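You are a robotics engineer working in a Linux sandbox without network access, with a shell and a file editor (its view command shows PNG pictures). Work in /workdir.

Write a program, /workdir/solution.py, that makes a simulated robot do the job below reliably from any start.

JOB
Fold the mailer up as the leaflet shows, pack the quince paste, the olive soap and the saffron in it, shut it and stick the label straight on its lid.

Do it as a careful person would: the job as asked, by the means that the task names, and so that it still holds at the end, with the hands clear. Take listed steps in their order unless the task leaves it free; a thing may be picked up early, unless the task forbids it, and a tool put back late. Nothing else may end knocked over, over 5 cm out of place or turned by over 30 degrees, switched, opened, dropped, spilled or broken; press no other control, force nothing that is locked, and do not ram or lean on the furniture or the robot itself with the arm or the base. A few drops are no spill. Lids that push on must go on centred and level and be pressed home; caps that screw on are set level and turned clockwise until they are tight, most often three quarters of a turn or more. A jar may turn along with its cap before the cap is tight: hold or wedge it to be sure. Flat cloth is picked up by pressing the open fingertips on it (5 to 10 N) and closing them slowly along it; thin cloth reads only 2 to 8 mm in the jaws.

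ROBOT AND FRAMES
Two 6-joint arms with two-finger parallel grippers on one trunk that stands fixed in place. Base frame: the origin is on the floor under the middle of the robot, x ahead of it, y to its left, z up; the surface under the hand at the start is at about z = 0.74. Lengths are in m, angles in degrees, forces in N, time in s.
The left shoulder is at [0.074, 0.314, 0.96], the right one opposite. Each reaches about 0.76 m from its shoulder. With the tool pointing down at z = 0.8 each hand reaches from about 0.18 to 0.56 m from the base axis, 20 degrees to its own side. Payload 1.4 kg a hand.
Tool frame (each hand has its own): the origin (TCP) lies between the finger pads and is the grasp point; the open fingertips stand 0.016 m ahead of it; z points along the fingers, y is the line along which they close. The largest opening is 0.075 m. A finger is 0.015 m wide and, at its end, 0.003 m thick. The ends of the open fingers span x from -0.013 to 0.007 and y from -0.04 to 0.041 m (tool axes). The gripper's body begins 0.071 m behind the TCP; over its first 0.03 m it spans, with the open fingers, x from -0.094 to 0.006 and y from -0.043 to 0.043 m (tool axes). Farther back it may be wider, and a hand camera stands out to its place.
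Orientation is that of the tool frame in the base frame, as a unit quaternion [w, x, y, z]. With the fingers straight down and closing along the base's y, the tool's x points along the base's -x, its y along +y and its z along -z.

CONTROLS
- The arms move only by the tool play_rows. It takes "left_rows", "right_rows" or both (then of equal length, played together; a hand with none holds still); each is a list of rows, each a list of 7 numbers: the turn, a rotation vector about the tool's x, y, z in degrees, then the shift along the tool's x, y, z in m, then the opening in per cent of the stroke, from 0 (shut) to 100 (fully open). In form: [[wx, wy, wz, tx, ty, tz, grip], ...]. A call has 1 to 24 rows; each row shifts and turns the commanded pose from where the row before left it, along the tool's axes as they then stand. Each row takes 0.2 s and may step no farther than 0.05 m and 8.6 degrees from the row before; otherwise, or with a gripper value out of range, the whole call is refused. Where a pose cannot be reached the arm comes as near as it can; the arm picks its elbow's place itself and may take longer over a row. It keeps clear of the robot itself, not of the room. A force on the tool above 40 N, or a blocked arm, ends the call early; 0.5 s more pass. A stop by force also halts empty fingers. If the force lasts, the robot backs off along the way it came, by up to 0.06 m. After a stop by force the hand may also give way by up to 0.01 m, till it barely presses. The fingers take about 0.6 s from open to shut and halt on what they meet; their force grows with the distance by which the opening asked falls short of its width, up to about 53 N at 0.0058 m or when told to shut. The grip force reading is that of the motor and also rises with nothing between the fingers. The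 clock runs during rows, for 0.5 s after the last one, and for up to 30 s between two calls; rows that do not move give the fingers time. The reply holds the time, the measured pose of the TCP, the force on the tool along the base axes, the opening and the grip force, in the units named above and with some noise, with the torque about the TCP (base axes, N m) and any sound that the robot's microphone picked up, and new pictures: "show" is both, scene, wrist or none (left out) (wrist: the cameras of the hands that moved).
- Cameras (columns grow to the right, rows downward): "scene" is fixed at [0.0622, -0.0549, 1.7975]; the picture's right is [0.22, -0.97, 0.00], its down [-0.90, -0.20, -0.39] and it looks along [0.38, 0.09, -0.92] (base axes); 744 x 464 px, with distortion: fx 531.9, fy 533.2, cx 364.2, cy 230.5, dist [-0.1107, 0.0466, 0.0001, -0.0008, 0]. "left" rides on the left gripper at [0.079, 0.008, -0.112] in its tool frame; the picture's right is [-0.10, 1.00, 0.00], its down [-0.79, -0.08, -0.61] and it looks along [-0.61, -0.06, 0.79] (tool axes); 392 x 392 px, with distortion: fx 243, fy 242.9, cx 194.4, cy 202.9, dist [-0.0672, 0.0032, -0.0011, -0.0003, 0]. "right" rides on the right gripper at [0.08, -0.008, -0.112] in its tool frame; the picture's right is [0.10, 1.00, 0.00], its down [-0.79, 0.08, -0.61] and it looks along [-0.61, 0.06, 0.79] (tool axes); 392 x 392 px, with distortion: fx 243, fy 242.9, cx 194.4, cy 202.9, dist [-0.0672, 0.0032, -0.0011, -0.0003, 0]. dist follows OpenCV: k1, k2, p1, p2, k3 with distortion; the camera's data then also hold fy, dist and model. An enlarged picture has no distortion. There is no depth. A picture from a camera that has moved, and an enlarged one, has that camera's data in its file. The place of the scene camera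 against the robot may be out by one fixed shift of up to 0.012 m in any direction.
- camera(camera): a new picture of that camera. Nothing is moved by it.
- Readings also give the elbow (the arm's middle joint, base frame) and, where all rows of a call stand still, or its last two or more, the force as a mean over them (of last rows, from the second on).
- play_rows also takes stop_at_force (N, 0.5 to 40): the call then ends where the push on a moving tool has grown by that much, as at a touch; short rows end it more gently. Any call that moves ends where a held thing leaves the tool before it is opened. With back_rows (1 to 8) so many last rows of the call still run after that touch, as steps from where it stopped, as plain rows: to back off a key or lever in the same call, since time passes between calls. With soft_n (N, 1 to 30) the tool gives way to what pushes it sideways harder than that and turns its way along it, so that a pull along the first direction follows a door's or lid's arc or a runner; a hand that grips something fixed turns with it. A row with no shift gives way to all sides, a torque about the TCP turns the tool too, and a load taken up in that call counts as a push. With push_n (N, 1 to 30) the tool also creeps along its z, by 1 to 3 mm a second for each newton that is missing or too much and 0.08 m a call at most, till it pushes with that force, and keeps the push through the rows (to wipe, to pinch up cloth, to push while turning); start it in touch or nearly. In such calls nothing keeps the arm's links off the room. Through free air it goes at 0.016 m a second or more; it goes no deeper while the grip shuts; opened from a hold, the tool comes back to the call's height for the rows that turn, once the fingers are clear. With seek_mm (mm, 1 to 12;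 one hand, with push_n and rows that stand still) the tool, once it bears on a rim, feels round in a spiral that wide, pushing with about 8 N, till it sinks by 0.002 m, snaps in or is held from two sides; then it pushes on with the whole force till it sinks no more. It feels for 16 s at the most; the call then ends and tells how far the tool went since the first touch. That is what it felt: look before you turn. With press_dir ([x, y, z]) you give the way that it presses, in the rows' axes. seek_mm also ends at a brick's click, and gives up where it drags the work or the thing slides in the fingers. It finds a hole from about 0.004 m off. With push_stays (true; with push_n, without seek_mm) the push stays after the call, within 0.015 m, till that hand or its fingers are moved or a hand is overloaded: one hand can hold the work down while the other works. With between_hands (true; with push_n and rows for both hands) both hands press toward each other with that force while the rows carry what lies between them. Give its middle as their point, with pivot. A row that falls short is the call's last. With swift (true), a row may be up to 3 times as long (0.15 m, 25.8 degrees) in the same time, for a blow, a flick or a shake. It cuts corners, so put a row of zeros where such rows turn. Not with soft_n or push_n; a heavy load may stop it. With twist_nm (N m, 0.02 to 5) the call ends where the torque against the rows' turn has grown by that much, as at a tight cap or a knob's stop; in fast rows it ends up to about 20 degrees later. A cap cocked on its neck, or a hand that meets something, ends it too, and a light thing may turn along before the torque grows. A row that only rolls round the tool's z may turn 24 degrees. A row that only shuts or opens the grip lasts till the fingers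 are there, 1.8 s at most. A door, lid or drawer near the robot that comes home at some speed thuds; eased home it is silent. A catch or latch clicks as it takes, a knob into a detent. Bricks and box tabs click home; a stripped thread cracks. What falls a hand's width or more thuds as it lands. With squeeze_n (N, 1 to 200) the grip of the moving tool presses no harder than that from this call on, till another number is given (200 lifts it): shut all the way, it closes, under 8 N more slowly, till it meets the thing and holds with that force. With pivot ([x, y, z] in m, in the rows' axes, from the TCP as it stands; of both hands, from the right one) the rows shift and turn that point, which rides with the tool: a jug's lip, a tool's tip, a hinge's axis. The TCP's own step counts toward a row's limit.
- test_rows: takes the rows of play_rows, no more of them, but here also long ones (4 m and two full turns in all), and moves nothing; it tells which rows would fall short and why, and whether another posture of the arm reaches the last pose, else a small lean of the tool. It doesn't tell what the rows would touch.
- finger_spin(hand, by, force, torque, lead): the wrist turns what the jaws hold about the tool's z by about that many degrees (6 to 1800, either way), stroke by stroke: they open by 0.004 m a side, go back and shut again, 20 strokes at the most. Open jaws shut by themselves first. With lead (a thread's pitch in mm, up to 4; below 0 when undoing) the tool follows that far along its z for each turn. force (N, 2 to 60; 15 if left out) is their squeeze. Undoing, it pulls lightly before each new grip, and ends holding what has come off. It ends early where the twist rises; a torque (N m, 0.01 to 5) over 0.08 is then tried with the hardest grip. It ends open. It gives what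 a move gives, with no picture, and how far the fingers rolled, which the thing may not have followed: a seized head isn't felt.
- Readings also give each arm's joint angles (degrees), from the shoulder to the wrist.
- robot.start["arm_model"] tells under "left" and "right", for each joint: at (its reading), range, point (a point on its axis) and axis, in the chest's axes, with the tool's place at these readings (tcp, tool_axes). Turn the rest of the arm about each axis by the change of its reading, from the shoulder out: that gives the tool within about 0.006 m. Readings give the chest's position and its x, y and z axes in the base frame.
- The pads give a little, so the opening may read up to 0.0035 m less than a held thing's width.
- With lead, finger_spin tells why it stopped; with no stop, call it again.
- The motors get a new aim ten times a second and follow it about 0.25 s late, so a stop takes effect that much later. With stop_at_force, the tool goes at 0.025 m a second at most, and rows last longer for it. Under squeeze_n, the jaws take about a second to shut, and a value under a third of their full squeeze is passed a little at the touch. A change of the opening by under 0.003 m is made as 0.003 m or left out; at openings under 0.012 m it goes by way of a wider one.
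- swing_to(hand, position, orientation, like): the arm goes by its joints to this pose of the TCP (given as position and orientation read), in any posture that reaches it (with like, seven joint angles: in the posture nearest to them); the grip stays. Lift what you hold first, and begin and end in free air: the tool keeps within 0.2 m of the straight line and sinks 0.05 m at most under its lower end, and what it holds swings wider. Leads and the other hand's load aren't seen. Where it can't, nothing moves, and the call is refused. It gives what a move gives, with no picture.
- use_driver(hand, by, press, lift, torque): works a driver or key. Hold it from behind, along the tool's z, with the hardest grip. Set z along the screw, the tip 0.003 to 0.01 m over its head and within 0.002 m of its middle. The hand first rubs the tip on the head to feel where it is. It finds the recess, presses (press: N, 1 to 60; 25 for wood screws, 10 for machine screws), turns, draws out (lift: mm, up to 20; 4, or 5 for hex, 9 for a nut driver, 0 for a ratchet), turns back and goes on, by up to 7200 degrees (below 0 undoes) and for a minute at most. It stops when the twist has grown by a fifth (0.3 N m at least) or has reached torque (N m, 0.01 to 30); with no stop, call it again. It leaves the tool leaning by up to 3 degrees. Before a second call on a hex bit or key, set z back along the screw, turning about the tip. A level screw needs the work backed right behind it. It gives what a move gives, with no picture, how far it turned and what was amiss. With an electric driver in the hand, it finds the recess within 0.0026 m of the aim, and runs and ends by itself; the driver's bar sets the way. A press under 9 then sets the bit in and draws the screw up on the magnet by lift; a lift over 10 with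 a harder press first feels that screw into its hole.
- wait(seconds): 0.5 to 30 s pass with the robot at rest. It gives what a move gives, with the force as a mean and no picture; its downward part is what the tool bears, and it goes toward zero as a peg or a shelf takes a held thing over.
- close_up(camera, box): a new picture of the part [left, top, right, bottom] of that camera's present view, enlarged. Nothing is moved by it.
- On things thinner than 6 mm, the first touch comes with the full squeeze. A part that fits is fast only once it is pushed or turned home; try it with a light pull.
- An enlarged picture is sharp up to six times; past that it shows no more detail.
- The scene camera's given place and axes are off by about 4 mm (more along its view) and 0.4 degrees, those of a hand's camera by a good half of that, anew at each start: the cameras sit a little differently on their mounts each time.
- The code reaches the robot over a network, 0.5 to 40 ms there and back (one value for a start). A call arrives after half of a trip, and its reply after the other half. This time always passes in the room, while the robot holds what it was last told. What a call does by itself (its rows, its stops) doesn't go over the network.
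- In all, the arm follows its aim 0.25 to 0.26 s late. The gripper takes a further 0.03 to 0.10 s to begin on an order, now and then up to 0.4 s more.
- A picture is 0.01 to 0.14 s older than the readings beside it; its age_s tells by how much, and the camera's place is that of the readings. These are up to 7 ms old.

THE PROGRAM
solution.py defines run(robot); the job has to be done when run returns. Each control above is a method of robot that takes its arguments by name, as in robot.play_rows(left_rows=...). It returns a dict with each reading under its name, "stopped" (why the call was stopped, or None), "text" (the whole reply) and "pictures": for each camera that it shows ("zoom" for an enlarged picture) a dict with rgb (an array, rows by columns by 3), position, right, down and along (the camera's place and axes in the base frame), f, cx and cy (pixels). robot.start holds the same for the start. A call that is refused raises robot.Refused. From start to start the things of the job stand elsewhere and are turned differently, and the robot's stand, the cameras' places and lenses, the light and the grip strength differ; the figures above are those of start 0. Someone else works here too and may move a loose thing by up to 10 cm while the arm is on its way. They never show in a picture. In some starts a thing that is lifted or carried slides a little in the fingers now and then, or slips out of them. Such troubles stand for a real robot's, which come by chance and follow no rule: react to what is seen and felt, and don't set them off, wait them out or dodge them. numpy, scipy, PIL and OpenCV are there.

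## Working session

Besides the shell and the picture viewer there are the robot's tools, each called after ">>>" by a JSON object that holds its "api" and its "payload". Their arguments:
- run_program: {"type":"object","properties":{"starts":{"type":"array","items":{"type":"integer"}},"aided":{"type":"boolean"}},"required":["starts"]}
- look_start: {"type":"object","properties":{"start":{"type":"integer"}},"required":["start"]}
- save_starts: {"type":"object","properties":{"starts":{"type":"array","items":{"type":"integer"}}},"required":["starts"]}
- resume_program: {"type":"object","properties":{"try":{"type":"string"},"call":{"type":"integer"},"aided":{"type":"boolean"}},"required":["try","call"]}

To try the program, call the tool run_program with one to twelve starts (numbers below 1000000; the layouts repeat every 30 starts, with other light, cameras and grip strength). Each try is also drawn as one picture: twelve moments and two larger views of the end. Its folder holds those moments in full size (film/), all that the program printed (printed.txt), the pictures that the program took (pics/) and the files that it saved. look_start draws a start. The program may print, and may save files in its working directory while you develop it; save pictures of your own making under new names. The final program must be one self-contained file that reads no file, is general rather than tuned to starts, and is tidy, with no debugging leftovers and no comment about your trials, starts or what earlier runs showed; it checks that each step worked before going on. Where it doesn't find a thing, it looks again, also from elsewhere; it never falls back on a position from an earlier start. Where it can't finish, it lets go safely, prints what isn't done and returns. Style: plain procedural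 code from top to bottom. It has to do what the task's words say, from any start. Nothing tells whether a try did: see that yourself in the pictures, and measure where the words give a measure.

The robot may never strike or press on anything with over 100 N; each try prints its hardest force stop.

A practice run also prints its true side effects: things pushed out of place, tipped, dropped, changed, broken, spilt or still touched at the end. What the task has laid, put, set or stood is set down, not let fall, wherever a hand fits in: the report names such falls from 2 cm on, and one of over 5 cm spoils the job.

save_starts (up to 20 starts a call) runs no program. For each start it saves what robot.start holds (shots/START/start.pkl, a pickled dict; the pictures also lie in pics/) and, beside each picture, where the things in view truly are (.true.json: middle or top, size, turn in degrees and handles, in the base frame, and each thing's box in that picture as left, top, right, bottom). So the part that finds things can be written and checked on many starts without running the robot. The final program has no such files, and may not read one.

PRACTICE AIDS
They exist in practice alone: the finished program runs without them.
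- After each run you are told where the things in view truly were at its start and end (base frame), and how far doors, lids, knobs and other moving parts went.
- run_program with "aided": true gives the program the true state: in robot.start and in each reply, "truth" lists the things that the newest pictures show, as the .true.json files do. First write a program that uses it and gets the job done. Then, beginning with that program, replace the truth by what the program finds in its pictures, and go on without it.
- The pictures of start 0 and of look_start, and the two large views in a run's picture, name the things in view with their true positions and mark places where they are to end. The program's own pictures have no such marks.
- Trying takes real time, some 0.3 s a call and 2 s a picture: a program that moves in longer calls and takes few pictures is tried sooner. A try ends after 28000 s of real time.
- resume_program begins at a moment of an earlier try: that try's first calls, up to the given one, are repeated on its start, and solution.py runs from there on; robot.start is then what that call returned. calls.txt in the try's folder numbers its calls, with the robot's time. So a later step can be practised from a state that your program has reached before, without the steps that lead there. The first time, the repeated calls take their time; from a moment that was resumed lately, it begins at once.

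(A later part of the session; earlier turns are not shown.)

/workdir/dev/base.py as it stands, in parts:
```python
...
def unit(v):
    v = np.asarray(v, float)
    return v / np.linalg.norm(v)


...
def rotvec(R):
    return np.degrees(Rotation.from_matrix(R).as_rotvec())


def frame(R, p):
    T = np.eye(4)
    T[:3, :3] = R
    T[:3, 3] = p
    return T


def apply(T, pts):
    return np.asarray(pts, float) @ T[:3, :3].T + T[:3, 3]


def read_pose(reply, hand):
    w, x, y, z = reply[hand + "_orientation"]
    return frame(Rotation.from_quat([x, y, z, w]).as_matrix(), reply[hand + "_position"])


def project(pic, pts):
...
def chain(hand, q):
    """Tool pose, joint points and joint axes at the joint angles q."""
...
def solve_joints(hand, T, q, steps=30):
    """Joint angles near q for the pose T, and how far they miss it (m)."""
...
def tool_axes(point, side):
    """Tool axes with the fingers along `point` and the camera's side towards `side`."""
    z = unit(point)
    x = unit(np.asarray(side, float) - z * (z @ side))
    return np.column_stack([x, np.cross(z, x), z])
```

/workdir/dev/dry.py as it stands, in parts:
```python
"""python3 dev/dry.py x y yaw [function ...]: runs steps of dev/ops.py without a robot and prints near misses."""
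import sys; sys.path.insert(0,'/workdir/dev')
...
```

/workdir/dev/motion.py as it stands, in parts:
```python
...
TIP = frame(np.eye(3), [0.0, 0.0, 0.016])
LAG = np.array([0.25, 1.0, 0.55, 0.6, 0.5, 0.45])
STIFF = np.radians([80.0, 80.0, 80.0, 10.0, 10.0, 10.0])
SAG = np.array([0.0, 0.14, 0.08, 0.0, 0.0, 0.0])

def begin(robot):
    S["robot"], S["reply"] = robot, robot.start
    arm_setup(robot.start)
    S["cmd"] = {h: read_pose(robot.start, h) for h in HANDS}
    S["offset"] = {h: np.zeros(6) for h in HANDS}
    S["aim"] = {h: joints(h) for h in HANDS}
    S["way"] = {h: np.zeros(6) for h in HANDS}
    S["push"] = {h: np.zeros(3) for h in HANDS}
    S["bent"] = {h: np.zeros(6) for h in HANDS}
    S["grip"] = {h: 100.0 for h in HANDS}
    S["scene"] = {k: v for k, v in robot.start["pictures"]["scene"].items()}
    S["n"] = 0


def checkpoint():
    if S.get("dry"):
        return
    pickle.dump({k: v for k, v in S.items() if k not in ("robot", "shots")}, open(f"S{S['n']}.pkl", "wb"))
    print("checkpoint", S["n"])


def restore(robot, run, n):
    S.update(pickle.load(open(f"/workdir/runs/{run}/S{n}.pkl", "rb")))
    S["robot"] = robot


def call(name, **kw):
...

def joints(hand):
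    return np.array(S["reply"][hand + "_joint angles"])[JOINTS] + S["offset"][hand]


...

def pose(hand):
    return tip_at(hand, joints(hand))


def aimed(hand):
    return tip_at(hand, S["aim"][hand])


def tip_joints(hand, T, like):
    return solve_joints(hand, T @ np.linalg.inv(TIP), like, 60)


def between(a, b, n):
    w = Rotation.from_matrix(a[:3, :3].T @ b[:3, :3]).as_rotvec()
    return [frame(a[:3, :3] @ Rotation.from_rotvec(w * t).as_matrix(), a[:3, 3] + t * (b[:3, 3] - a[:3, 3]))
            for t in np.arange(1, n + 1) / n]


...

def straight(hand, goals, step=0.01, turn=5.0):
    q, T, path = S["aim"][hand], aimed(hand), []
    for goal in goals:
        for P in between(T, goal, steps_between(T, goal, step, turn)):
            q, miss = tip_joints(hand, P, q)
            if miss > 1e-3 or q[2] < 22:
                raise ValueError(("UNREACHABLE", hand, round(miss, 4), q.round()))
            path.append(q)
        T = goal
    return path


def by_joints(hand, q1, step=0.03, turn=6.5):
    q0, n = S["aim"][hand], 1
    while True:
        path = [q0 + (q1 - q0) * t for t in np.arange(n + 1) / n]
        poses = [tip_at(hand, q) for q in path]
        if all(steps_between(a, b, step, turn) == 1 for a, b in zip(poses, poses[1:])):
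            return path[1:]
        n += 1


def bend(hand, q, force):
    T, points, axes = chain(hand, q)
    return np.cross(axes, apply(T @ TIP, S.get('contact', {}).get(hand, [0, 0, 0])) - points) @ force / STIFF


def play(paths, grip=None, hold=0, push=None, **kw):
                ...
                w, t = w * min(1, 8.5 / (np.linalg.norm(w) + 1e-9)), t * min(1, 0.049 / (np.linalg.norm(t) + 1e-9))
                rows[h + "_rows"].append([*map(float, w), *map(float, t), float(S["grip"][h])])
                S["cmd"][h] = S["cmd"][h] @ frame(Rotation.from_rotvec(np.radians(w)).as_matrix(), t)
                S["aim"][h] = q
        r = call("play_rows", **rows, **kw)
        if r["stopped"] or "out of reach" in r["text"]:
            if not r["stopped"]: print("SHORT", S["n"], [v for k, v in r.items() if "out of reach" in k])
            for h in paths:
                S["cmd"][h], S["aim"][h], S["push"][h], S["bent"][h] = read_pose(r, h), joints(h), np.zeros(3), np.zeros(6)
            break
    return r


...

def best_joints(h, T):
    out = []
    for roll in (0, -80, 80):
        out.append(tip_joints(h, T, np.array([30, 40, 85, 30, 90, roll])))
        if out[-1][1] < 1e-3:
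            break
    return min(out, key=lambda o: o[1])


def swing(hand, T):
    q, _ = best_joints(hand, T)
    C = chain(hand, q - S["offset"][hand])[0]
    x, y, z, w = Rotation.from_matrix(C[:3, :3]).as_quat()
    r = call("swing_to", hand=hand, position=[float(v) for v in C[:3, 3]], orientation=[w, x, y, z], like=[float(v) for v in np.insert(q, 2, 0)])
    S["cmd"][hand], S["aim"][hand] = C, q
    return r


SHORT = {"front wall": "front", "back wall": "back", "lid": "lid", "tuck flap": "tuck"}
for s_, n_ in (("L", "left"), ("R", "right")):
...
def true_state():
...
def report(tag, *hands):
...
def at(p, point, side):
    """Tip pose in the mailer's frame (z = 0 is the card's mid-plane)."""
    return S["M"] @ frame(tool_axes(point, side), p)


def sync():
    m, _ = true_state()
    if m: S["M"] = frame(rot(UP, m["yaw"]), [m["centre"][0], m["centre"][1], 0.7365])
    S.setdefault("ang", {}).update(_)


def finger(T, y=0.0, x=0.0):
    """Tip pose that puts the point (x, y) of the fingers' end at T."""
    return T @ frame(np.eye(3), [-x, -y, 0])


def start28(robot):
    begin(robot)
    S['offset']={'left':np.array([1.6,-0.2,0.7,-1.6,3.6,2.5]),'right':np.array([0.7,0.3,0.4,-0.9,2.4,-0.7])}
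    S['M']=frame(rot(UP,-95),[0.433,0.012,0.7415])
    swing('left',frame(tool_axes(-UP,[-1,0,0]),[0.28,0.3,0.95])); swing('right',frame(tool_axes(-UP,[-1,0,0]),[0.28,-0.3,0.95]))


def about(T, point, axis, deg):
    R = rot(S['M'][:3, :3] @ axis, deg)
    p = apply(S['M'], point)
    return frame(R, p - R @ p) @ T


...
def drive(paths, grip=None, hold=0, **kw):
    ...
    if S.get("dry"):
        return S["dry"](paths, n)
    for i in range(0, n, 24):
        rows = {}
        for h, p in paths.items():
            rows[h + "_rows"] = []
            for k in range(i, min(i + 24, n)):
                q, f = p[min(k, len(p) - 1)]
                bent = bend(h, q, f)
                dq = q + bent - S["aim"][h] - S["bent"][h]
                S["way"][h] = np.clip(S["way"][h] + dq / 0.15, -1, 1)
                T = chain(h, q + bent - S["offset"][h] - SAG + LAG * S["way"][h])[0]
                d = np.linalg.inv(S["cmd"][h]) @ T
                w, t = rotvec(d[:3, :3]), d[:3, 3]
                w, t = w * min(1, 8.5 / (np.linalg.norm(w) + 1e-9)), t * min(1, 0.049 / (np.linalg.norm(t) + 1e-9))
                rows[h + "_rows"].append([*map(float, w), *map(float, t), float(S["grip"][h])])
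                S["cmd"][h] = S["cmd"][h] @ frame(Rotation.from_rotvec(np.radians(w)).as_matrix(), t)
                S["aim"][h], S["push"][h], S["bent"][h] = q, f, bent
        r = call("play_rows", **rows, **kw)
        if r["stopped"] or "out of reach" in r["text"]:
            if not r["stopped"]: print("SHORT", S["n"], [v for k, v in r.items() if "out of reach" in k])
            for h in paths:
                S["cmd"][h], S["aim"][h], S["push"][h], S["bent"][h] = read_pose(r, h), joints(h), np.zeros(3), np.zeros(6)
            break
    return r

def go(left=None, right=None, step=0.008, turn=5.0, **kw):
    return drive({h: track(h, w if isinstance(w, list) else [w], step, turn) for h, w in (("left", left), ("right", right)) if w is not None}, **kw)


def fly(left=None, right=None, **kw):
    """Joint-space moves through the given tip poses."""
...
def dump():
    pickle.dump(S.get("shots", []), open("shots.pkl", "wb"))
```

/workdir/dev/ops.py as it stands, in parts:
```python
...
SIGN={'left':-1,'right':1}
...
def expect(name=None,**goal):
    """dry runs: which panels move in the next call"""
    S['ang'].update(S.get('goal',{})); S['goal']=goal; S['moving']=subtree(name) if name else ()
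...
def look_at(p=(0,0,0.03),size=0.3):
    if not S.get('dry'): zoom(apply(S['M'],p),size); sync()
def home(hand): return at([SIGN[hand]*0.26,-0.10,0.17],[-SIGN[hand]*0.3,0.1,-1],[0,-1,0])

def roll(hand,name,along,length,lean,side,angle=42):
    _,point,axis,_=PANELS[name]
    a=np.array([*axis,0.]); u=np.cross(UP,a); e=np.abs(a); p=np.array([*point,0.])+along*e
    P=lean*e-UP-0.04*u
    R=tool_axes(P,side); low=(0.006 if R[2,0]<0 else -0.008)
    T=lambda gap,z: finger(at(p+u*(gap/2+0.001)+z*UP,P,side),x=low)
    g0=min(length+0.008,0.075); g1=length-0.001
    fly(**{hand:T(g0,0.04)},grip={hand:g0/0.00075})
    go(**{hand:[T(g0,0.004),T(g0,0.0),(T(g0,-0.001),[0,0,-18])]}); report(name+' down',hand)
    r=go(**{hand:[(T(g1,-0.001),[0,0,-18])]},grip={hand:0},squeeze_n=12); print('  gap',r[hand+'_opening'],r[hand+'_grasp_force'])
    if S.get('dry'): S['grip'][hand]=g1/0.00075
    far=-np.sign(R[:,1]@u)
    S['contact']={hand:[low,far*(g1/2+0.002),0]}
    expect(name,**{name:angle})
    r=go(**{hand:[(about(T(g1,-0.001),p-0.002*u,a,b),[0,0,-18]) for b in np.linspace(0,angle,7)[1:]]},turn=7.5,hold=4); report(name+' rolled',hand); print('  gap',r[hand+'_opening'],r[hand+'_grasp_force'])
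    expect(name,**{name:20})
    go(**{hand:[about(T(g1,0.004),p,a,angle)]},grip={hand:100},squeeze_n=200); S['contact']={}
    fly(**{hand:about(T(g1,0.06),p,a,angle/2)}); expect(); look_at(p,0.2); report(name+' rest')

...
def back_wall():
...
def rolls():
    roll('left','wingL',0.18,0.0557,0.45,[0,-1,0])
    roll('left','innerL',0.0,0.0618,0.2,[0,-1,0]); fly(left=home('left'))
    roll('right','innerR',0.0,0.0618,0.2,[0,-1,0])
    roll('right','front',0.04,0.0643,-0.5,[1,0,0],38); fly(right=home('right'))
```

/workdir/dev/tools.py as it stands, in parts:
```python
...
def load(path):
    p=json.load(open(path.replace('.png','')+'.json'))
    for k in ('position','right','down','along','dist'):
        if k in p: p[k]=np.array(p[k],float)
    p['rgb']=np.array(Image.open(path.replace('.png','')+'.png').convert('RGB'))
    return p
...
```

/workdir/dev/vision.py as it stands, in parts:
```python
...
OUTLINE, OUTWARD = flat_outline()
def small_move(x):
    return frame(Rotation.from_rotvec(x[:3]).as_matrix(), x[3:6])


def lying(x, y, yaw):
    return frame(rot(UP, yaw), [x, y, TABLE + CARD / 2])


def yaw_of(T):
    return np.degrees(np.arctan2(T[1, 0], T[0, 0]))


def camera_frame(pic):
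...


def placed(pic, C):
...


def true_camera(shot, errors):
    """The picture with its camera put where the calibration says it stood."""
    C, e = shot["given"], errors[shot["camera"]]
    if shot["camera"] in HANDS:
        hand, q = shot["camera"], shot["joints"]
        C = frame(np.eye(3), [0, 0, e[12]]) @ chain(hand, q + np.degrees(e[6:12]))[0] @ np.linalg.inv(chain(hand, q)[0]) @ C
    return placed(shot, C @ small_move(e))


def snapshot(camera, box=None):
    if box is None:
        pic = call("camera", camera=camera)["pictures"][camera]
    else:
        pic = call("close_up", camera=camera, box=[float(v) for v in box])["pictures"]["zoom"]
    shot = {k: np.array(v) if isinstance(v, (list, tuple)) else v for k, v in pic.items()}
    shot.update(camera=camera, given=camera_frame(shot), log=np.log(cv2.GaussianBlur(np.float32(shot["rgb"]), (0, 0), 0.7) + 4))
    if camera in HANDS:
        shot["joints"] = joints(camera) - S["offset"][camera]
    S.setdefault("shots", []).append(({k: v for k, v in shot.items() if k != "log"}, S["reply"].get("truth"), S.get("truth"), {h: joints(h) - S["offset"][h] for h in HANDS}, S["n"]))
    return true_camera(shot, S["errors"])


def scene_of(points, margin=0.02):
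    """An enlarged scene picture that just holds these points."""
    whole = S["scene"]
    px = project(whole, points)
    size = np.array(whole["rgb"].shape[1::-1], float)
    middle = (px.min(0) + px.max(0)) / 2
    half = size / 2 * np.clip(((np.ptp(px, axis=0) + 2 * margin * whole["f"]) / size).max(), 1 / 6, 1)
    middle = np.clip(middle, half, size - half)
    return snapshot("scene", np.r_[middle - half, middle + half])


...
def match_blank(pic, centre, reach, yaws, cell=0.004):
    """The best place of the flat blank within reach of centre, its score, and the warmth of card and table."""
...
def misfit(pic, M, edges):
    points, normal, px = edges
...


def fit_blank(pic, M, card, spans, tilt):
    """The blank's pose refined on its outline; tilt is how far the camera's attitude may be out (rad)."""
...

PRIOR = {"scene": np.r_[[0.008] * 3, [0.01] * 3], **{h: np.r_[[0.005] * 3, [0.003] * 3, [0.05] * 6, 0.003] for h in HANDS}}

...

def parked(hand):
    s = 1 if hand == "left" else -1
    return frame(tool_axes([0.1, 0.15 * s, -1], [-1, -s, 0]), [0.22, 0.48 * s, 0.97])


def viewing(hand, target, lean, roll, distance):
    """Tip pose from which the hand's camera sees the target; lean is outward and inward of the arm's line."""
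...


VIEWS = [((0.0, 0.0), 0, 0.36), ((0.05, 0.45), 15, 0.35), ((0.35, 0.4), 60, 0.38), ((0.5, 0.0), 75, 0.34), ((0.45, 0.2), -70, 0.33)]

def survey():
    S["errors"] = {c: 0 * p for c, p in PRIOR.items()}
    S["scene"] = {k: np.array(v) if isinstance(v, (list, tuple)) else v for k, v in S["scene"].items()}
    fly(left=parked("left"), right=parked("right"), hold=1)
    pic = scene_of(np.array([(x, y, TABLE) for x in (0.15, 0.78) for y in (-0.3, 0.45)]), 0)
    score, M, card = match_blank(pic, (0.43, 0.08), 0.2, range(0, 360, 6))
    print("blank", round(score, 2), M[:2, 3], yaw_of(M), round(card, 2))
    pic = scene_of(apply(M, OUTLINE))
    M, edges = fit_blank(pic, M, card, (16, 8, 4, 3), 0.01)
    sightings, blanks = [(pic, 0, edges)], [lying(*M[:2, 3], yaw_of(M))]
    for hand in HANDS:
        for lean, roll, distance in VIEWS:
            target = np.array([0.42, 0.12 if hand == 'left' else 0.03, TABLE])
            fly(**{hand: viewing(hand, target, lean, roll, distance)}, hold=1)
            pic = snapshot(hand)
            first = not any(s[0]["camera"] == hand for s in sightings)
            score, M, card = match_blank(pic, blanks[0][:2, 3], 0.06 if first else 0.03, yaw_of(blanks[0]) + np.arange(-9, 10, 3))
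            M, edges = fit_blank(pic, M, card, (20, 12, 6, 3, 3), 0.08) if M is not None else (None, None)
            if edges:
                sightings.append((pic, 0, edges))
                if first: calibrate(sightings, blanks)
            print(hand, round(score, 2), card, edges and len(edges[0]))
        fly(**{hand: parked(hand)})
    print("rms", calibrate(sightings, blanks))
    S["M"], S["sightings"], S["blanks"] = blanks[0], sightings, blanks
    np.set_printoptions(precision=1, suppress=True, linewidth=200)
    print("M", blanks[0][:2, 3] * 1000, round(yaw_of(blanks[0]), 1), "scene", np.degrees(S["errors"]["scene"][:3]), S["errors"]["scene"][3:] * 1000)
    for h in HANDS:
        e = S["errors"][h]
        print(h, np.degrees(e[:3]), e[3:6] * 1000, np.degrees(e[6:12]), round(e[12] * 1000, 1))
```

View /tmp/z.png

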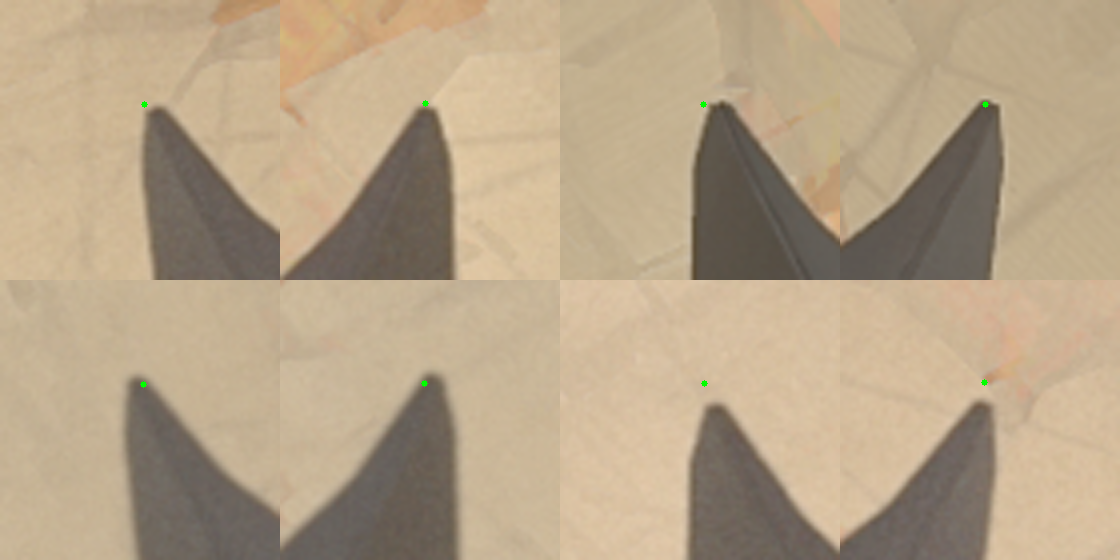

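```bash
cd /workdir; cat > /tmp/a.py <<'E'
import sys,pickle; sys.path.insert(0,'/workdir/dev')
from vision import *
FINGERTIPS=np.array([(0.006,0.039,0),(0.006,-0.039,0)])
def fingertip_pixels(pictures,expected):
    grey=np.percentile([p[...,0] for p in pictures],75,axis=0).astype(np.float32)
    found=[]
    for u,v in expected:
        patch=cv2.resize(cv2.getRectSubPix(grey,(41,41),(float(u),float(v)+6)),None,fx=4,fy=4,interpolation=cv2.INTER_LINEAR)
        dark,light=np.percentile(patch,[5,70])
        _,parts=cv2.connectedComponents(np.uint8(patch<(dark+light)/2))
        rows,cols=np.nonzero(parts==np.bincount(parts[-1],minlength=2)[1:].argmax()+1)
        if light<1.8*dark or not len(rows) or rows.min()==0: return None
        found.append((u+(cols[rows<rows.min()+12].mean()-81.5)/4,v+6+(rows.min()-81.5)/4))
    return np.array(found)
D={h:[] for h in HANDS}
for s in range(30):
    st=pickle.load(open(f'/workdir/shots/{s}/start.pkl','rb'))
    for h in HANDS:
        p={k:np.array(v) if isinstance(v,(list,tuple)) else v for k,v in st['pictures'][h].items()}
        e=project(p,apply(read_pose(st,h)@TIP,FINGERTIPS))
        f=fingertip_pixels([p['rgb']],e)
        if f is not None and np.abs(f-e).max()<12: D[h].append((f-e).ravel())
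for h in HANDS: print(h,len(D[h]),np.median(D[h],0).round(1),np.mean(D[h],0).round(1),np.std(D[h],0).round(1), np.std([d[0]-d[2] for d in D[h]]))
E
python3 /tmp/a.py
```

```text
left 28 [-0.3 -0.8 -0.2 -0.8] [ 0.2 -0.4 -0.6 -0.2] [2.8 2.7 3.1 2.4] 2.123466319364967
right 27 [ 0.9  1.9 -0.8  1.6] [ 0.8  1.5 -1.5  1.3] [2.8 2.5 3.3 2.6] 2.5480355555570817
```

```bash
cd /workdir; python3 - <<'E'
import re
s=open('dev/vision.py').read()
a=s.index('def true_camera'); b=s.index('def scene_of')
s=s[:a]+'''def snapshot(camera, box=None):
    """A new picture, with its camera put where the calibration says it stood."""
    if box is None:
        pic = call("camera", camera=camera)["pictures"][camera]
    else:
        pic = call("close_up", camera=camera, box=[float(v) for v in box])["pictures"]["zoom"]
    shot = {k: np.array(v) if isinstance(v, (list, tuple)) else v for k, v in pic.items()}
    shot.update(camera=camera, given=camera_frame(shot), log=np.log(cv2.GaussianBlur(np.float32(shot["rgb"]), (0, 0), 0.7) + 4))
    if camera in HANDS:
        shot["read"] = read_joints(camera)
        shot["mount"] = np.linalg.inv(read_pose(S["reply"], camera) @ TIP) @ shot["given"]
        shot = placed(shot, pose(camera) @ shot["mount"] @ small_move(S["errors"][camera][9:]))
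    else:
        shot = placed(shot, S["errors"]["scene"] @ shot["given"])
    S.setdefault("shots", []).append(({k: v for k, v in shot.items() if k != "log"}, S.get("truth"), {h: joints(h) for h in HANDS}, S["n"], S.get("M"), dict(S["grip"])))
    return shot


'''+s[b:]
a=s.index('PRIOR = {'); b=s.index('def parked')
s=s[:a]+'''FINGERTIPS = np.array([(0.006, 0.0393, -0.0003), (0.006, -0.0393, -0.0003)])
ARM_PRIOR = np.r_[[3.0] * 6, [0.015] * 3, [0.004] * 3, 0.0015, 0.0015, 0.0025]


def fingertip_pixels(pictures, expected):
    """The open fingers' ends in a hand's pictures, where they alone stay dark."""
    grey = np.percentile([p["rgb"][..., 0] for p in pictures], 75, axis=0).astype(np.float32)
    found = []
    for u, v in expected:
        patch = cv2.resize(cv2.getRectSubPix(grey, (41, 41), (float(u), float(v) + 6)), None, fx=4, fy=4)
        dark, light = np.percentile(patch, [5, 70])
        _, parts = cv2.connectedComponents(np.uint8(patch < (dark + light) / 2))
        rows, cols = np.nonzero(parts == np.bincount(parts[-1], minlength=2)[1:].argmax() + 1)
        if light < 1.8 * dark or not len(rows) or rows.min() == 0:
            return None
        found.append((u + (cols[rows < rows.min() + 12].mean() - 81.5) / 4, v + 6 + (rows.min() - 81.5) / 4))
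    return np.array(found)


def calibrate(hand, sightings):
    """Fits the arm's joint zeros, its base's shift and its camera's mount to the blank's sightings."""
    first = sightings[0][0]
    tips = fingertip_pixels([s[0] for s in sightings], project(placed(first, first["mount"]), FINGERTIPS))
    flexed = [pic["read"] + FLEX * torques(hand, pic["read"], weight=1.0) for pic, _, _ in sightings]

    def residuals(x):
        out = [x / ARM_PRIOR]
        for q, (pic, seen, M) in zip(flexed, sightings):
            C = frame(np.eye(3), x[6:9]) @ chain(hand, q + x[:6])[0] @ TIP @ pic["mount"] @ small_move(x[9:])
            D = np.linalg.inv(M) @ C @ np.linalg.inv(camera_frame(pic)) @ seen
            out += [D[:3, 3] / 0.001, rotvec(D[:3, :3]) / 0.25]
        if tips is not None:
            out.append(np.ravel(project(placed(first, first["mount"] @ small_move(x[9:])), FINGERTIPS) - tips) / 0.7)
        return np.concatenate(out)
    fit = least_squares(residuals, S["errors"][hand], x_scale=ARM_PRIOR)
    S["aim"][hand] = S["aim"][hand] + fit.x[:6] - S["errors"][hand][:6]
    S["errors"][hand] = fit.x
    S["fit"] = fit
    return np.abs(fit.fun[15:15 + 6 * len(sightings)]).reshape(-1, 6).max(1)


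'''+s[b:]
open('dev/vision.py','w').write(s)

s=open('dev/motion.py').read()
s=s.replace('SAG = np.array','FLEX = np.array([0.05, 0.05, 0.06, 0.45, 0.9, 0.5])\nSAG = np.array')
s=s.replace('''    S["offset"] = {h: np.zeros(6) for h in HANDS}
    S["aim"] = {h: joints(h) for h in HANDS}
''','''    S["errors"] = {"scene": np.eye(4), "left": np.zeros(15), "right": np.zeros(15)}
    S["push"] = {h: np.zeros(3) for h in HANDS}
    S["contact"] = {h: np.zeros(3) for h in HANDS}
    S["aim"] = {h: joints(h) for h in HANDS}
''').replace('''    S["push"] = {h: np.zeros(3) for h in HANDS}
    S["bent"] = {h: np.zeros(6) for h in HANDS}
''','''    S["sent"] = {h: read_joints(h) for h in HANDS}
''')
a=s.index('def joints(hand)'); b=s.index('def pose(hand)')
s=s[:a]+'''def read_joints(hand):
    return np.array(S["reply"][hand + "_joint angles"])[JOINTS]


def torques(hand, q, push=np.zeros(3), weight=0.0):
    """Joint torques from the arm's weight and from what the fingertips push against."""
    T, points, axes = chain(hand, q)
    masses = np.array([0, 1.3, 1.0, 0.4, 0.4, 0.7])
    centres = np.array([points[0], points[1:3].mean(0), points[2:4].mean(0), points[3], points[4], apply(T, [-0.03, 0, -0.1])])
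    moments = np.cumsum((masses[:, None] * centres)[::-1], 0)[::-1] - np.cumsum(masses[::-1])[::-1, None] * points
    return (axes * (np.cross(moments, -9.8 * weight * UP) - np.cross(apply(T @ TIP, S["contact"][hand]) - points, push))).sum(1)


def joints(hand):
    q = read_joints(hand)
    return q + S["errors"][hand][:6] + FLEX * torques(hand, q, S["push"][hand], 1.0)


def tip_at(hand, q):
    return frame(np.eye(3), S["errors"][hand][6:9]) @ chain(hand, q)[0] @ TIP


'''+s[b:]
s=s.replace('solve_joints(hand, T @ np.linalg.inv(TIP), like, 60)','solve_joints(hand, frame(np.eye(3), -S["errors"][hand][6:9]) @ T @ np.linalg.inv(TIP), like, 60)')
# drop the old movers
a=s.index('def straight('); b=s.index('def by_joints'); s=s[:a]+s[b:]
a=s.index('def bend('); b=s.index('def best_joints'); s=s[:a]+s[b:]
a=s.index('def swing('); b=s.index('SHORT = {'); s=s[:a]+s[b:]
a=s.index('def start28('); b=s.index('def about'); s=s[:a]+s[b:]
s=s.replace('''                bent = bend(h, q, f)
                dq = q + bent - S["aim"][h] - S["bent"][h]
                S["way"][h] = np.clip(S["way"][h] + dq / 0.15, -1, 1)
                T = chain(h, q + bent - S["offset"][h] - SAG + LAG * S["way"][h])[0]
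''','''                sent = q - S["errors"][h][:6] - FLEX * torques(h, q, f, 1.0) - torques(h, q, f) / STIFF
                S["way"][h] = np.clip(S["way"][h] + (sent - S["sent"][h]) / 0.15, -1, 1)
                T = chain(h, sent - SAG + LAG * S["way"][h])[0]
''').replace('''S["aim"][h], S["push"][h], S["bent"][h] = q, f, bent''','''S["aim"][h], S["push"][h], S["sent"][h] = q, f, sent''')
s=s.replace('''                S["cmd"][h], S["aim"][h], S["push"][h], S["bent"][h] = read_pose(r, h), joints(h), np.zeros(3), np.zeros(6)
''','''                S["cmd"][h], S["push"][h], S["sent"][h] = read_pose(r, h), np.zeros(3), read_joints(h)
                S["aim"][h] = joints(h)
''')
open('dev/motion.py','w').write(s)
E
cat > /tmp/a.py <<'E'
import sys,pickle; sys.path.insert(0,'/workdir/dev')
from vision import *
np.set_printoptions(precision=1,suppress=True,linewidth=200)
for run,true in (('022_start16',(0.424,0.078,-98)),('022_start6',(0.375,0.099,-94))):
    S.update(pickle.load(open(f'/workdir/runs/{run}/S25.pkl','rb'))); M=lying(*true)
    S["errors"] = {"scene": np.eye(4), "left": np.zeros(15), "right": np.zeros(15)}; S['contact']={h:np.zeros(3) for h in HANDS}
    for h in HANDS:
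        D=[]
        for shot,k,edges in S['sightings']:
            if shot['camera']!=h: continue
            x=least_squares(lambda x: misfit(placed(shot,shot['given']@small_move(x)),M,edges),np.zeros(6),x_scale=0.01,loss='soft_l1').x
            shot=placed(shot,shot['given']@small_move(x)); shot['read']=shot['joints']; shot['mount']=np.linalg.inv(chain(h,shot['joints'])[0]@TIP)@shot['given']
            D.append((shot,M,M))
        print(h,calibrate(h,D)); e=S['errors'][h]; print('  ',e[:6],e[6:9]*1000,np.degrees(e[9:12]),e[12:]*1000, 'tips',S['fit'].fun[-4:])
        C=np.linalg.inv(S['fit'].jac.T@S['fit'].jac); S['M']=M
        for P in ([0.3,0.2,-1],[0.75,0.1,-0.6]):
            T=at([0,0,0],np.array(P)*[1 if h=='left' else -1,1,1],[0,-1,0]); q,_=best_joints(h,T)
            J=np.zeros((3,15)); J[:,6:9]=np.eye(3)
            for j in range(6): J[:,j]=(tip_at(h,q+np.eye(6)[j]*0.01)-tip_at(h,q))[:3,3]/0.01
            print('   sigma mm',np.sqrt(np.diag(J@C@J.T))*1000)
E
python3 /tmp/a.py
```

```text
left [1.2 1.2 0.9 1.  0.4]
   [ 0.3 -1.5  1.5 -2.3  1.1 -0.9] [ 2.2 -2.3  2.5] [-0.1  0.3  0.2] [-1.7 -1.   2.4] tips [-0.5 -0.1 -0.2  0.3]
   sigma mm [1.  1.  1.2]
   sigma mm [1.5 0.9 1.3]
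right [1.6 0.9 0.8 0.5 1.4]
   [-0.6 -1.6  2.8  1.9  1.1  2. ] [16.8  9.1  1.7] [-0.4 -0.2 -0.1] [-0.8 -0.5  3.3] tips [-0.2 -0.1  0.1 -0.7]
   sigma mm [1.  1.  1.1]
   sigma mm [1.5 1.3 1.5]
left [0.9 0.8 0.5 0.6 0.4]
   [-0.6 -1.   0.7 -3.8 -0.7  3.6] [-10.6   0.4   4. ] [-0.2  0.1  0. ] [-0.5  1.4 -3.3] tips [ 0.8 -0.1 -0.8  0.4]
   sigma mm [1.  0.9 1.1]
   sigma mm [1.5 0.9 1.4]
right [1.1 0.6 1.3 0.4 1.1]
   [-0.1 -1.6  2.9  1.1  1.2 -0.9] [18.6  8.1  3.4] [-0.1 -0.  -0.1] [-0.5 -3.2  3.4] tips [-0.3 -0.7 -0.4 -0.7]
   sigma mm [1.  1.  1.1]
   sigma mm [1.4 1.4 1.6]
```

```bash
cd /workdir; python3 - <<'E'
s=open('dev/vision.py').read()
a=s.index('def survey')
s=s[:a]+'''def survey():
    S["scene"] = {k: np.array(v) if isinstance(v, (list, tuple)) else v for k, v in S["scene"].items()}
    fly(left=parked("left"), right=parked("right"), hold=1)
    pic = scene_of(np.array([(x, y, TABLE) for x in (0.15, 0.78) for y in (-0.3, 0.45)]), 0)
    score, M, card = match_blank(pic, (0.43, 0.08), 0.2, range(0, 360, 6))
    print("blank", round(score, 2), M[:2, 3], yaw_of(M), round(card, 2))
    pic = scene_of(apply(M, OUTLINE))
    seen, edges = fit_blank(pic, M, card, (16, 8, 4, 3), 0.01)
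    S["M"] = lying(*seen[:2, 3], yaw_of(seen))
    S["errors"]["scene"] = S["M"] @ np.linalg.inv(seen)
    S["card"] = card
    S["sightings"] = {h: [] for h in HANDS}
    np.set_printoptions(precision=1, suppress=True, linewidth=200)
    for hand in HANDS:
        for lean, roll, distance in VIEWS:
            target = np.array([0.42, 0.12 if hand == 'left' else 0.03, TABLE])
            fly(**{hand: viewing(hand, target, lean, roll, distance)}, hold=1)
            pic = snapshot(hand)
            first = not S["sightings"][hand]
            score, M, card = match_blank(pic, S["M"][:2, 3], 0.06 if first else 0.03, yaw_of(S["M"]) + np.arange(-9, 10, 3))
            seen, edges = fit_blank(pic, M, card, (20, 12, 6, 3, 3), 0.08) if M is not None else (None, None)
            if edges:
                S["sightings"][hand].append(({k: v for k, v in pic.items() if k != "log"}, seen, S["M"]))
                worst = calibrate(hand, S["sightings"][hand])
        e = S["errors"][hand]
        print(hand, worst, e[:6], e[6:9] * 1000, np.degrees(e[9:12]), e[12:] * 1000)
        fly(**{hand: parked(hand)})
    print("M", S["M"][:3, 3] * 1000, round(yaw_of(S["M"]), 1), "seen z", round(seen[2, 3] * 1000, 1))
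    m, _ = true_state()
    if m: S["gauge"] = S["M"] @ np.linalg.inv(lying(*m["centre"][:2], m["yaw"]))
'''
s=s.replace('    S["fit"] = fit\n','')
open('dev/vision.py','w').write(s)
s=open('dev/motion.py').read()
s=s.replace('''S["M"] = frame(rot(UP, m["yaw"]), [m["centre"][0], m["centre"][1], 0.7365])''','''S["M"] = S["gauge"] @ frame(rot(UP, m["yaw"]), [m["centre"][0], m["centre"][1], 0.7415])''')
open('dev/motion.py','w').write(s)
s=open('dev/ops.py').read()
s=s.replace("S['contact']={hand:[low,far*(g1/2+0.002),0]}","S['contact'][hand]=np.array([low,far*(g1/2+0.002),0])").replace("S['contact']={}","S['contact'][hand]=np.zeros(3)")
open('dev/ops.py','w').write(s)
E
grep -n "yaw" shots/16/*.true.json | head -3; ls shots/16 shots/16/pics; python3 -c "
import json,glob
t=json.load(open(glob.glob('/workdir/shots/16/pics/*scene.true.json')[0]))
t=t if isinstance(t,list) else t['things']
for x in t[:4]: print(x)"
cat > solution.py <<'E'
import sys,time
sys.path.insert(0,'/workdir/dev')
from ops import *
from vision import *
def run(robot):
    begin(robot); S['ang']={}
    try:
        t=time.time(); survey(); print('real',time.time()-t); checkpoint()
        rolls(); checkpoint()
    finally: dump()
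E
cat /tmp/d1.py; python3 /tmp/d1.py 0.424 0.078 -98
```

```text
shots/16:
pics
start.pkl

shots/16/pics:
000_left.json
000_left.png
000_left.true.json
000_right.json
000_right.png
000_right.true.json
000_scene.json
000_scene.png
000_scene.true.json
{'name': 'mailer', 'centre': [0.424, 0.078, 0.741], 'size': [0.186, 0.108, 0.003], 'yaw': -98.0, 'tilt': 0, 'foot_top_z': [0.74, 0.743], 'box': [315, 177, 382, 236]}
{'name': 'quince paste', 'centre': [0.352, 0.529, 0.749], 'size': [0.075, 0.048, 0.018], 'yaw': -54.0, 'tilt': 0, 'foot_top_z': [0.74, 0.758], 'box': [252, 314, 273, 341]}
{'name': 'mailer inside', 'top': [0.428, 0.077, 0.743], 'size': [0.142, 0.081], 'yaw': -98.0}
{'name': 'olive soap', 'centre': [0.505, 0.405, 0.749], 'size': [0.06, 0.04, 0.018], 'yaw': -149.0, 'tilt': 0, 'foot_top_z': [0.74, 0.758], 'box': [245, 255, 267, 273]}
import sys; sys.path.insert(0,'/workdir/dev')
from dry import *
from ops import *
setup(*map(float,sys.argv[1:4]))
rolls(); back_wall(); front_wall()
print(S['rows']*0.2)
-- wingL down
  gap 0.0749 0.0grep: shots/16/*.true.json: No such file or directory
Traceback (most recent call last):
  File "/tmp/d1.py", line 5, in <module>
    rolls(); back_wall(); front_wall()
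    ~~~~~^^
  File "/workdir/dev/ops.py", line 78, in rolls
    roll('left','wingL',0.18,0.0557,0.45,[0,-1,0])
    ~~~~^^^^^^^^^^^^^^^^^^^^^^^^^^^^^^^^^^^^^^^^^^
  File "/workdir/dev/ops.py", line 30, in roll
    r=go(**{hand:[(about(T(g1,-0.001),p-0.002*u,a,b),[0,0,-18]) for b in np.linspace(0,angle,7)[1:]]},turn=7.5,hold=4); report(name+' rolled',hand); print('  gap',r[hand+'_opening'],r[hand+'_grasp_force'])
  File "/workdir/dev/motion.py", line 230, in go
    return drive({h: track(h, w if isinstance(w, list) else [w], step, turn) for h, w in (("left", left), ("right", right)) if w is not None}, **kw)
                     ~~~~~^^^^^^^^^^^^^^^^^^^^^^^^^^^^^^^^^^^^^^^^^^^^^^^^^^
  File "/workdir/dev/motion.py", line 191, in track
    raise ValueError(("UNREACHABLE", hand, round(miss, 4), q.round()))
ValueError: ('UNREACHABLE', 'left', np.float64(0.0002), array([ 23.,  86.,  14.,  60., 119.,   4.]))
```

```bash
cd /workdir; cat >> dev/ops.py <<'E'

def drag(goal,spots,force=8):
    M0=S['M']; T={}
    for h,p in spots.items():
        P=apply(M0,[*p,0.0015]); out=unit(np.r_[P[:2]-[0.06,-0.3*SIGN[h]],0])
        T[h]=frame(tool_axes(0.15*out-UP,-out),P)
    up=lambda T,z: frame(np.eye(3),z*UP)@T
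    fly(**{h:up(T[h],0.04) for h in T},grip={h:0 for h in T})
    go(**{h:[T[h],(T[h],[0,0,-force])] for h in T}); report('drag down',*T)
    way={h:[] for h in T}
    for M in between(M0,goal,8):
        for h,p in spots.items():
            v=apply(M,[*p,0.0015])-T[h][:3,3]; d=rot(UP,rotvec(M[:3,:3]@M0[:3,:3].T)[2])
            step=apply(M,[*p,0.0015])-(way[h][-1][0] if way[h] else T[h])[:3,3]
            way[h].append((frame(d@T[h][:3,:3],apply(M,[*p,0.0015])),M0[:3,:3].T@(0.5*force*unit(step))-force*UP))
    go(**way); report('dragged',*T)
    go(**{h:[aimed(h),up(aimed(h),0.04)] for h in T},step=0.02); S['M']=goal
E
cat > solution.py <<'E'
import sys,time
sys.path.insert(0,'/workdir/dev')
from ops import *
from vision import *
def run(robot):
    begin(robot); S['ang']={}
    try:
        t=time.time(); survey(); print('real',time.time()-t); checkpoint()
        drag(lying(0.385,0.11,-90),{'left':(-0.12,0.0),'right':(0.12,0.0)})
        fly(left=home('left'),right=home('right')); look_at(size=0.5); report('after drag'); checkpoint()
        rolls(); checkpoint()
    finally: dump()
E
python3 /tmp/d1.py 0.385 0.11 -90 | grep -v gap
```

```text
-- wingL down
-- wingL rolled
   [3 rows] l.tip-1/lid:-3
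-- wingL rest
-- innerL down
-- innerL rolled
   [3 rows] l.tip-1/outerL:-2
-- innerL rest
-- innerR down
   [10 rows]  r:33..81(J3)
-- innerR rolled
   [3 rows] r.tip1/outerR:-2 r:82..82(J3)
-- innerR rest
-- front down
   [1 rows] r.tip1/front:-2
-- front rolled
-- front rest
-- press
   [9 rows] l.tip-1/wingL:-4
-- under wing
-- back 30
   [11 rows] l.fin-1/wingL:-6 l.body/wingL:0
-- back 60
   [9 rows] r.body/lid:-1 r.body/wingR:0
-- back 95
   [7 rows] r.body/lid:-1 r.body/wingR:0
-- press
-- back 130
-- back 145
-- held
-- released
-- back rest
   [10 rows] l.body/wingL:-9 l.body/lid:2
-- press
   [16 rows] l.body/lid:2 l.body/wingL:-9 r.fin1/plate:3 r.body/plate:-25 r.motor/plate:-20 r.stick/plate:0 r.cam/plate:5 r.wrist/plate:13
   [10 rows] l.body/lid:2 l.body/wingL:-9 r.fin1/plate:4 r.body/plate:-25 r.motor/plate:-25 r.stick/plate:1 r.cam/plate:6 r.wrist/plate:-24
-- under front
   [9 rows] l.body/lid:2 l.body/wingL:-9 r.body/plate:-1 r.motor/plate:-18 r.wrist/plate:-10
-- front 60
   [10 rows] l.body/lid:2 l.body/wingL:-9 r.motor/plate:12 r.wrist/plate:20
-- front 130
   [3 rows] l.body/lid:2 l.body/wingL:-9
-- front 147
-- held
   [6 rows] l.body/lid:2 l.body/wingL:-9 r.body/plate:18 r.motor/plate:8 r.wrist/plate:16
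   [3 rows] l.body/lid:2 l.body/wingL:-9 r.body/plate:15 r.motor/plate:15
   [9 rows] l.body/lid:2 l.body/wingL:-9
-- front rest
104.10000000000001
```

>>> {"api": "run_program", "payload": {"starts": [16], "aided": true}}

```text
start 16: the program ran to its end; ended at 98 s after 61 calls; force stops 0; side effects: none; picture: runs/023_start16/film.png
truly, at the start (base frame, m): mailer middle [0.424, 0.078, 0.741], turned -98.0 degrees; quince paste middle [0.352, 0.529, 0.749], turned -54.0 degrees; mailer inside top [0.428, 0.077, 0.743], turned -98.0 degrees; olive soap middle [0.505, 0.405, 0.749], turned -149.0 degrees; saffron middle [0.607, -0.169, 0.748], turned -33.0 degrees; label middle [0.413, -0.236, 0.815], turned -74.0 degrees; mailer left front ear middle [0.355, 0.202, 0.741], turned to -0.0 degrees (shut 90.0, open 0.0); mailer front wall middle [0.338, 0.089, 0.741], turned to 0.0 degrees (shut 90.0, open 0.0); label feeder middle [0.452, -0.224, 0.777], turned -74.0 degrees; mailer left outer wall middle [0.441, 0.203, 0.741], turned to -0.0 degrees (shut 90.0, open 0.0); mailer left wall top middle [0.445, 0.238, 0.741], turned to 0.0 degrees (shut 90.0, open 0.0); mailer left inner wall middle [0.45, 0.273, 0.741], turned to 0.0 degrees (shut 90.0, open 0.0); mailer right front ear middle [0.325, -0.024, 0.741], turned to -0.0 degrees (shut 90.0, open 0.0); mailer left back ear middle [0.523, 0.179, 0.741], turned to 0.0 degrees (shut 90.0, open 0.0); mailer back wall middle [0.51, 0.066, 0.741], turned to -0.0 degrees (shut 90.0, open 0.0); mailer right outer wall middle [0.407, -0.047, 0.741], turned to -0.0 degrees (shut 90.0, open 0.0)
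truly, at the end (base frame, m): mailer middle [0.401, 0.101, 0.742], turned -92.0 degrees; quince paste middle [0.352, 0.529, 0.749], turned -54.0 degrees; mailer inside top [0.405, 0.101, 0.743], turned -92.0 degrees; olive soap middle [0.505, 0.405, 0.749], turned -149.0 degrees; saffron middle [0.607, -0.169, 0.748], turned -33.0 degrees; label middle [0.413, -0.236, 0.815], turned -74.0 degrees; mailer left inner wall middle [0.407, 0.297, 0.75], turned to 16.6 degrees (shut 90.0, open 0.0); mailer right inner wall middle [0.394, -0.095, 0.75], turned to 16.0 degrees (shut 90.0, open 0.0); label feeder middle [0.452, -0.224, 0.777], turned -74.0 degrees; mailer left wall top middle [0.406, 0.263, 0.742], turned to -0.3 degrees (shut 90.0, open 0.0); mailer right wall top middle [0.395, -0.061, 0.742], turned to -0.4 degrees (shut 90.0, open 0.0); mailer left front ear middle [0.319, 0.218, 0.742], turned to 0.0 degrees (shut 90.0, open 0.0); mailer right front ear middle [0.312, -0.01, 0.742], turned to 0.0 degrees (shut 90.0, open 0.0); mailer left outer wall middle [0.405, 0.227, 0.742], turned to 0.0 degrees (shut 90.0, open 0.0); mailer right outer wall middle [0.397, -0.025, 0.742], turned to 0.0 degrees (shut 90.0, open 0.0); mailer left back ear middle [0.489, 0.212, 0.742], turned to 0.1 degrees (shut 90.0, open 0.0)
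truly, parts that move: mailer left front ear turns from 90 (shut) to 0 (open) degrees: -0 at the start, -0 to -0 on the way, 0 at the end; mailer front wall turns from 90 (shut) to 0 (open) degrees: 0 at the start, 0 to 0 on the way, 0 at the end; mailer left outer wall turns from 90 (shut) to 0 (open) degrees: -0 at the start, -0 to 0.1 on the way, 0 at the end; mailer left wall top turns from 90 (shut) to 0 (open) degrees: 0 at the start, -0.3 to 0.2 on the way, -0.3 at the end; mailer left inner wall turns from 90 (shut) to 0 (open) degrees: 0 at the start, 0 to 41.8 on the way, 16.6 at the end; mailer right front ear turns from 90 (shut) to 0 (open) degrees: -0 at the start, -0 to -0 on the way, 0 at the end; mailer left back ear turns from 90 (shut) to 0 (open) degrees: 0 at the start, 0 to 0.1 on the way, 0.1 at the end; mailer back wall turns from 90 (shut) to 0 (open) degrees: -0 at the start, -0 to -0 on the way, -0 at the end
blank 0.9 [0.414 0.076] -96.00000000000001 0.47
left [1.2 1.4 1.  1.2 0.4] [ 0.2 -1.6  1.1 -1.7  1.1 -0.9] [-8.  -0.4 -0.1] [-0.2  0.3  0.2] [-1.7 -1.1  2.4]
right [1.6 0.5 1.4 0.3 1.5] [-0.4 -1.2  2.6  1.7  1.1  2.1] [7.9 9.4 2.5] [-0.4 -0.3 -0.1] [-0.6 -0.3  3.6]
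M [414.8  80.6 741.5] -97.9 seen z 744.4
real 46.22326922416687
checkpoint 25
27 drag down |l p[-117, 0, 4] e[3, 0, 2] F[0, 1, 12] |r p[118, -4, 2] e[-2, -4, 1] F[2, -1, 10] |M [424, 78, 741] -98 t0 
28 dragged |l p[-145, -48, 4] e[-1, 2, 3] F[2, 3, 9] |r p[92, -21, 3] e[-2, -3, 2] F[4, 1, 7] |M [402, 101, 741] -92 t0 
31 after drag |M [402, 101, 742] -92 t0 
checkpoint 31
33 wingL down |l p[-113, 186, 6] e[2, 1, 5] F[-1, -1, 21] |M [402, 101, 742] -92 t0 
  gap 0.0533 3.7
35 wingL rolled |l p[-103, 187, 27] e[-1, 2, 6] F[-3, -3, 20] |M [403, 103, 742] -92 t0 wingL:41
  gap 0.0511 10.0
38 wingL rest |M [402, 102, 742] -92 t0 wingL:14
40 innerL down |l p[-201, 6, 2] e[0, 0, 2] F[2, 1, 24] |M [402, 102, 742] -92 t0 wingL:14
  gap 0.0614 13.6
42 innerL rolled |l p[-192, 7, 26] e[-4, 1, 4] F[-3, -1, 19] |M [402, 105, 742] -92 t0 innerL:42 wingL:14
  gap 0.0593 10.7
45 innerL rest |M [402, 102, 742] -92 t0 innerL:17 wingL:14
48 innerR down |r p[203, 6, 2] e[1, 0, 1] F[-1, -1, 22] |M [402, 102, 742] -92 t0 innerL:17
  gap 0.0581 13.9
50 innerR rolled |r p[186, 8, 25] e[-2, 2, 2] F[4, -3, 20] |M [402, 102, 742] -92 t0 innerL:17 innerR:41
  gap 0.0576 12.9
53 innerR rest |M [402, 102, 742] -92 t0 innerL:17 innerR:16
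55 front down |r p[33, -94, 5] e[-1, -2, 4] F[1, -4, 23] |M [402, 102, 742] -92 t0 innerL:17 innerR:16
  gap 0.0698 7.8
57 front rolled |r p[30, -68, 15] e[-5, 10, -8] F[2, -3, 18] |M [401, 101, 742] -92 t0 innerR:16
  gap 0.03 0.0
60 front rest |M [401, 101, 742] -92 t0 innerL:17 innerR:16
checkpoint 61
```

```bash
cd /workdir; python3 - <<'E'
s=open('dev/ops.py').read()
a=s.index("    T=lambda gap,z: finger"); b=s.index("    expect(name,**{name:angle})")
s=s[:a]+'''    T=lambda gap,z: finger(at(p+u*(gap/2-0.0005)+z*UP,P,side),x=low)
    g0=min(length+0.009,0.075); g1=length
    fly(**{hand:T(g0,0.04)},grip={hand:g0/0.00075})
    far=-np.sign(R[:,1]@u)
    S['contact'][hand]=np.array([low,far*0.7*g1/2,0])
    go(**{hand:[T(g0,0.004),T(g0,0.0),(T(g0,-0.001),[0,0,-18])]}); report(name+' down',hand)
    r=go(**{hand:[(T(g1,-0.001),[0,0,-18])]},grip={hand:0},squeeze_n=12,hold=3); print('  gap',r[hand+'_opening'],r[hand+'_grasp_force'])
    if S.get('dry'): S['grip'][hand]=g1/0.00075
    S['contact'][hand]=np.array([low,far*(g1/2+0.002),0])
'''+s[b:]
open('dev/ops.py','w').write(s)
E
cat > solution.py <<'E'
import sys,time
sys.path.insert(0,'/workdir/dev')
from ops import *
from vision import *
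def run(robot):
    restore(robot,'023_start16',31)
    try:
        rolls(); checkpoint()
        back_wall(); checkpoint()
    finally: dump()
E
head -40 runs/023_start16/calls.txt | cut -c1-100 | tail -12
```

```text
29 48.3 s play_rows
30 50.2 s play_rows
31 50.2 s close_up
32 53.0 s play_rows
33 55.3 s play_rows
34 56.5 s play_rows
35 59.0 s play_rows
36 60.2 s play_rows
37 61.3 s play_rows
38 61.4 s close_up
39 63.3 s play_rows
40 65.6 s play_rows
```

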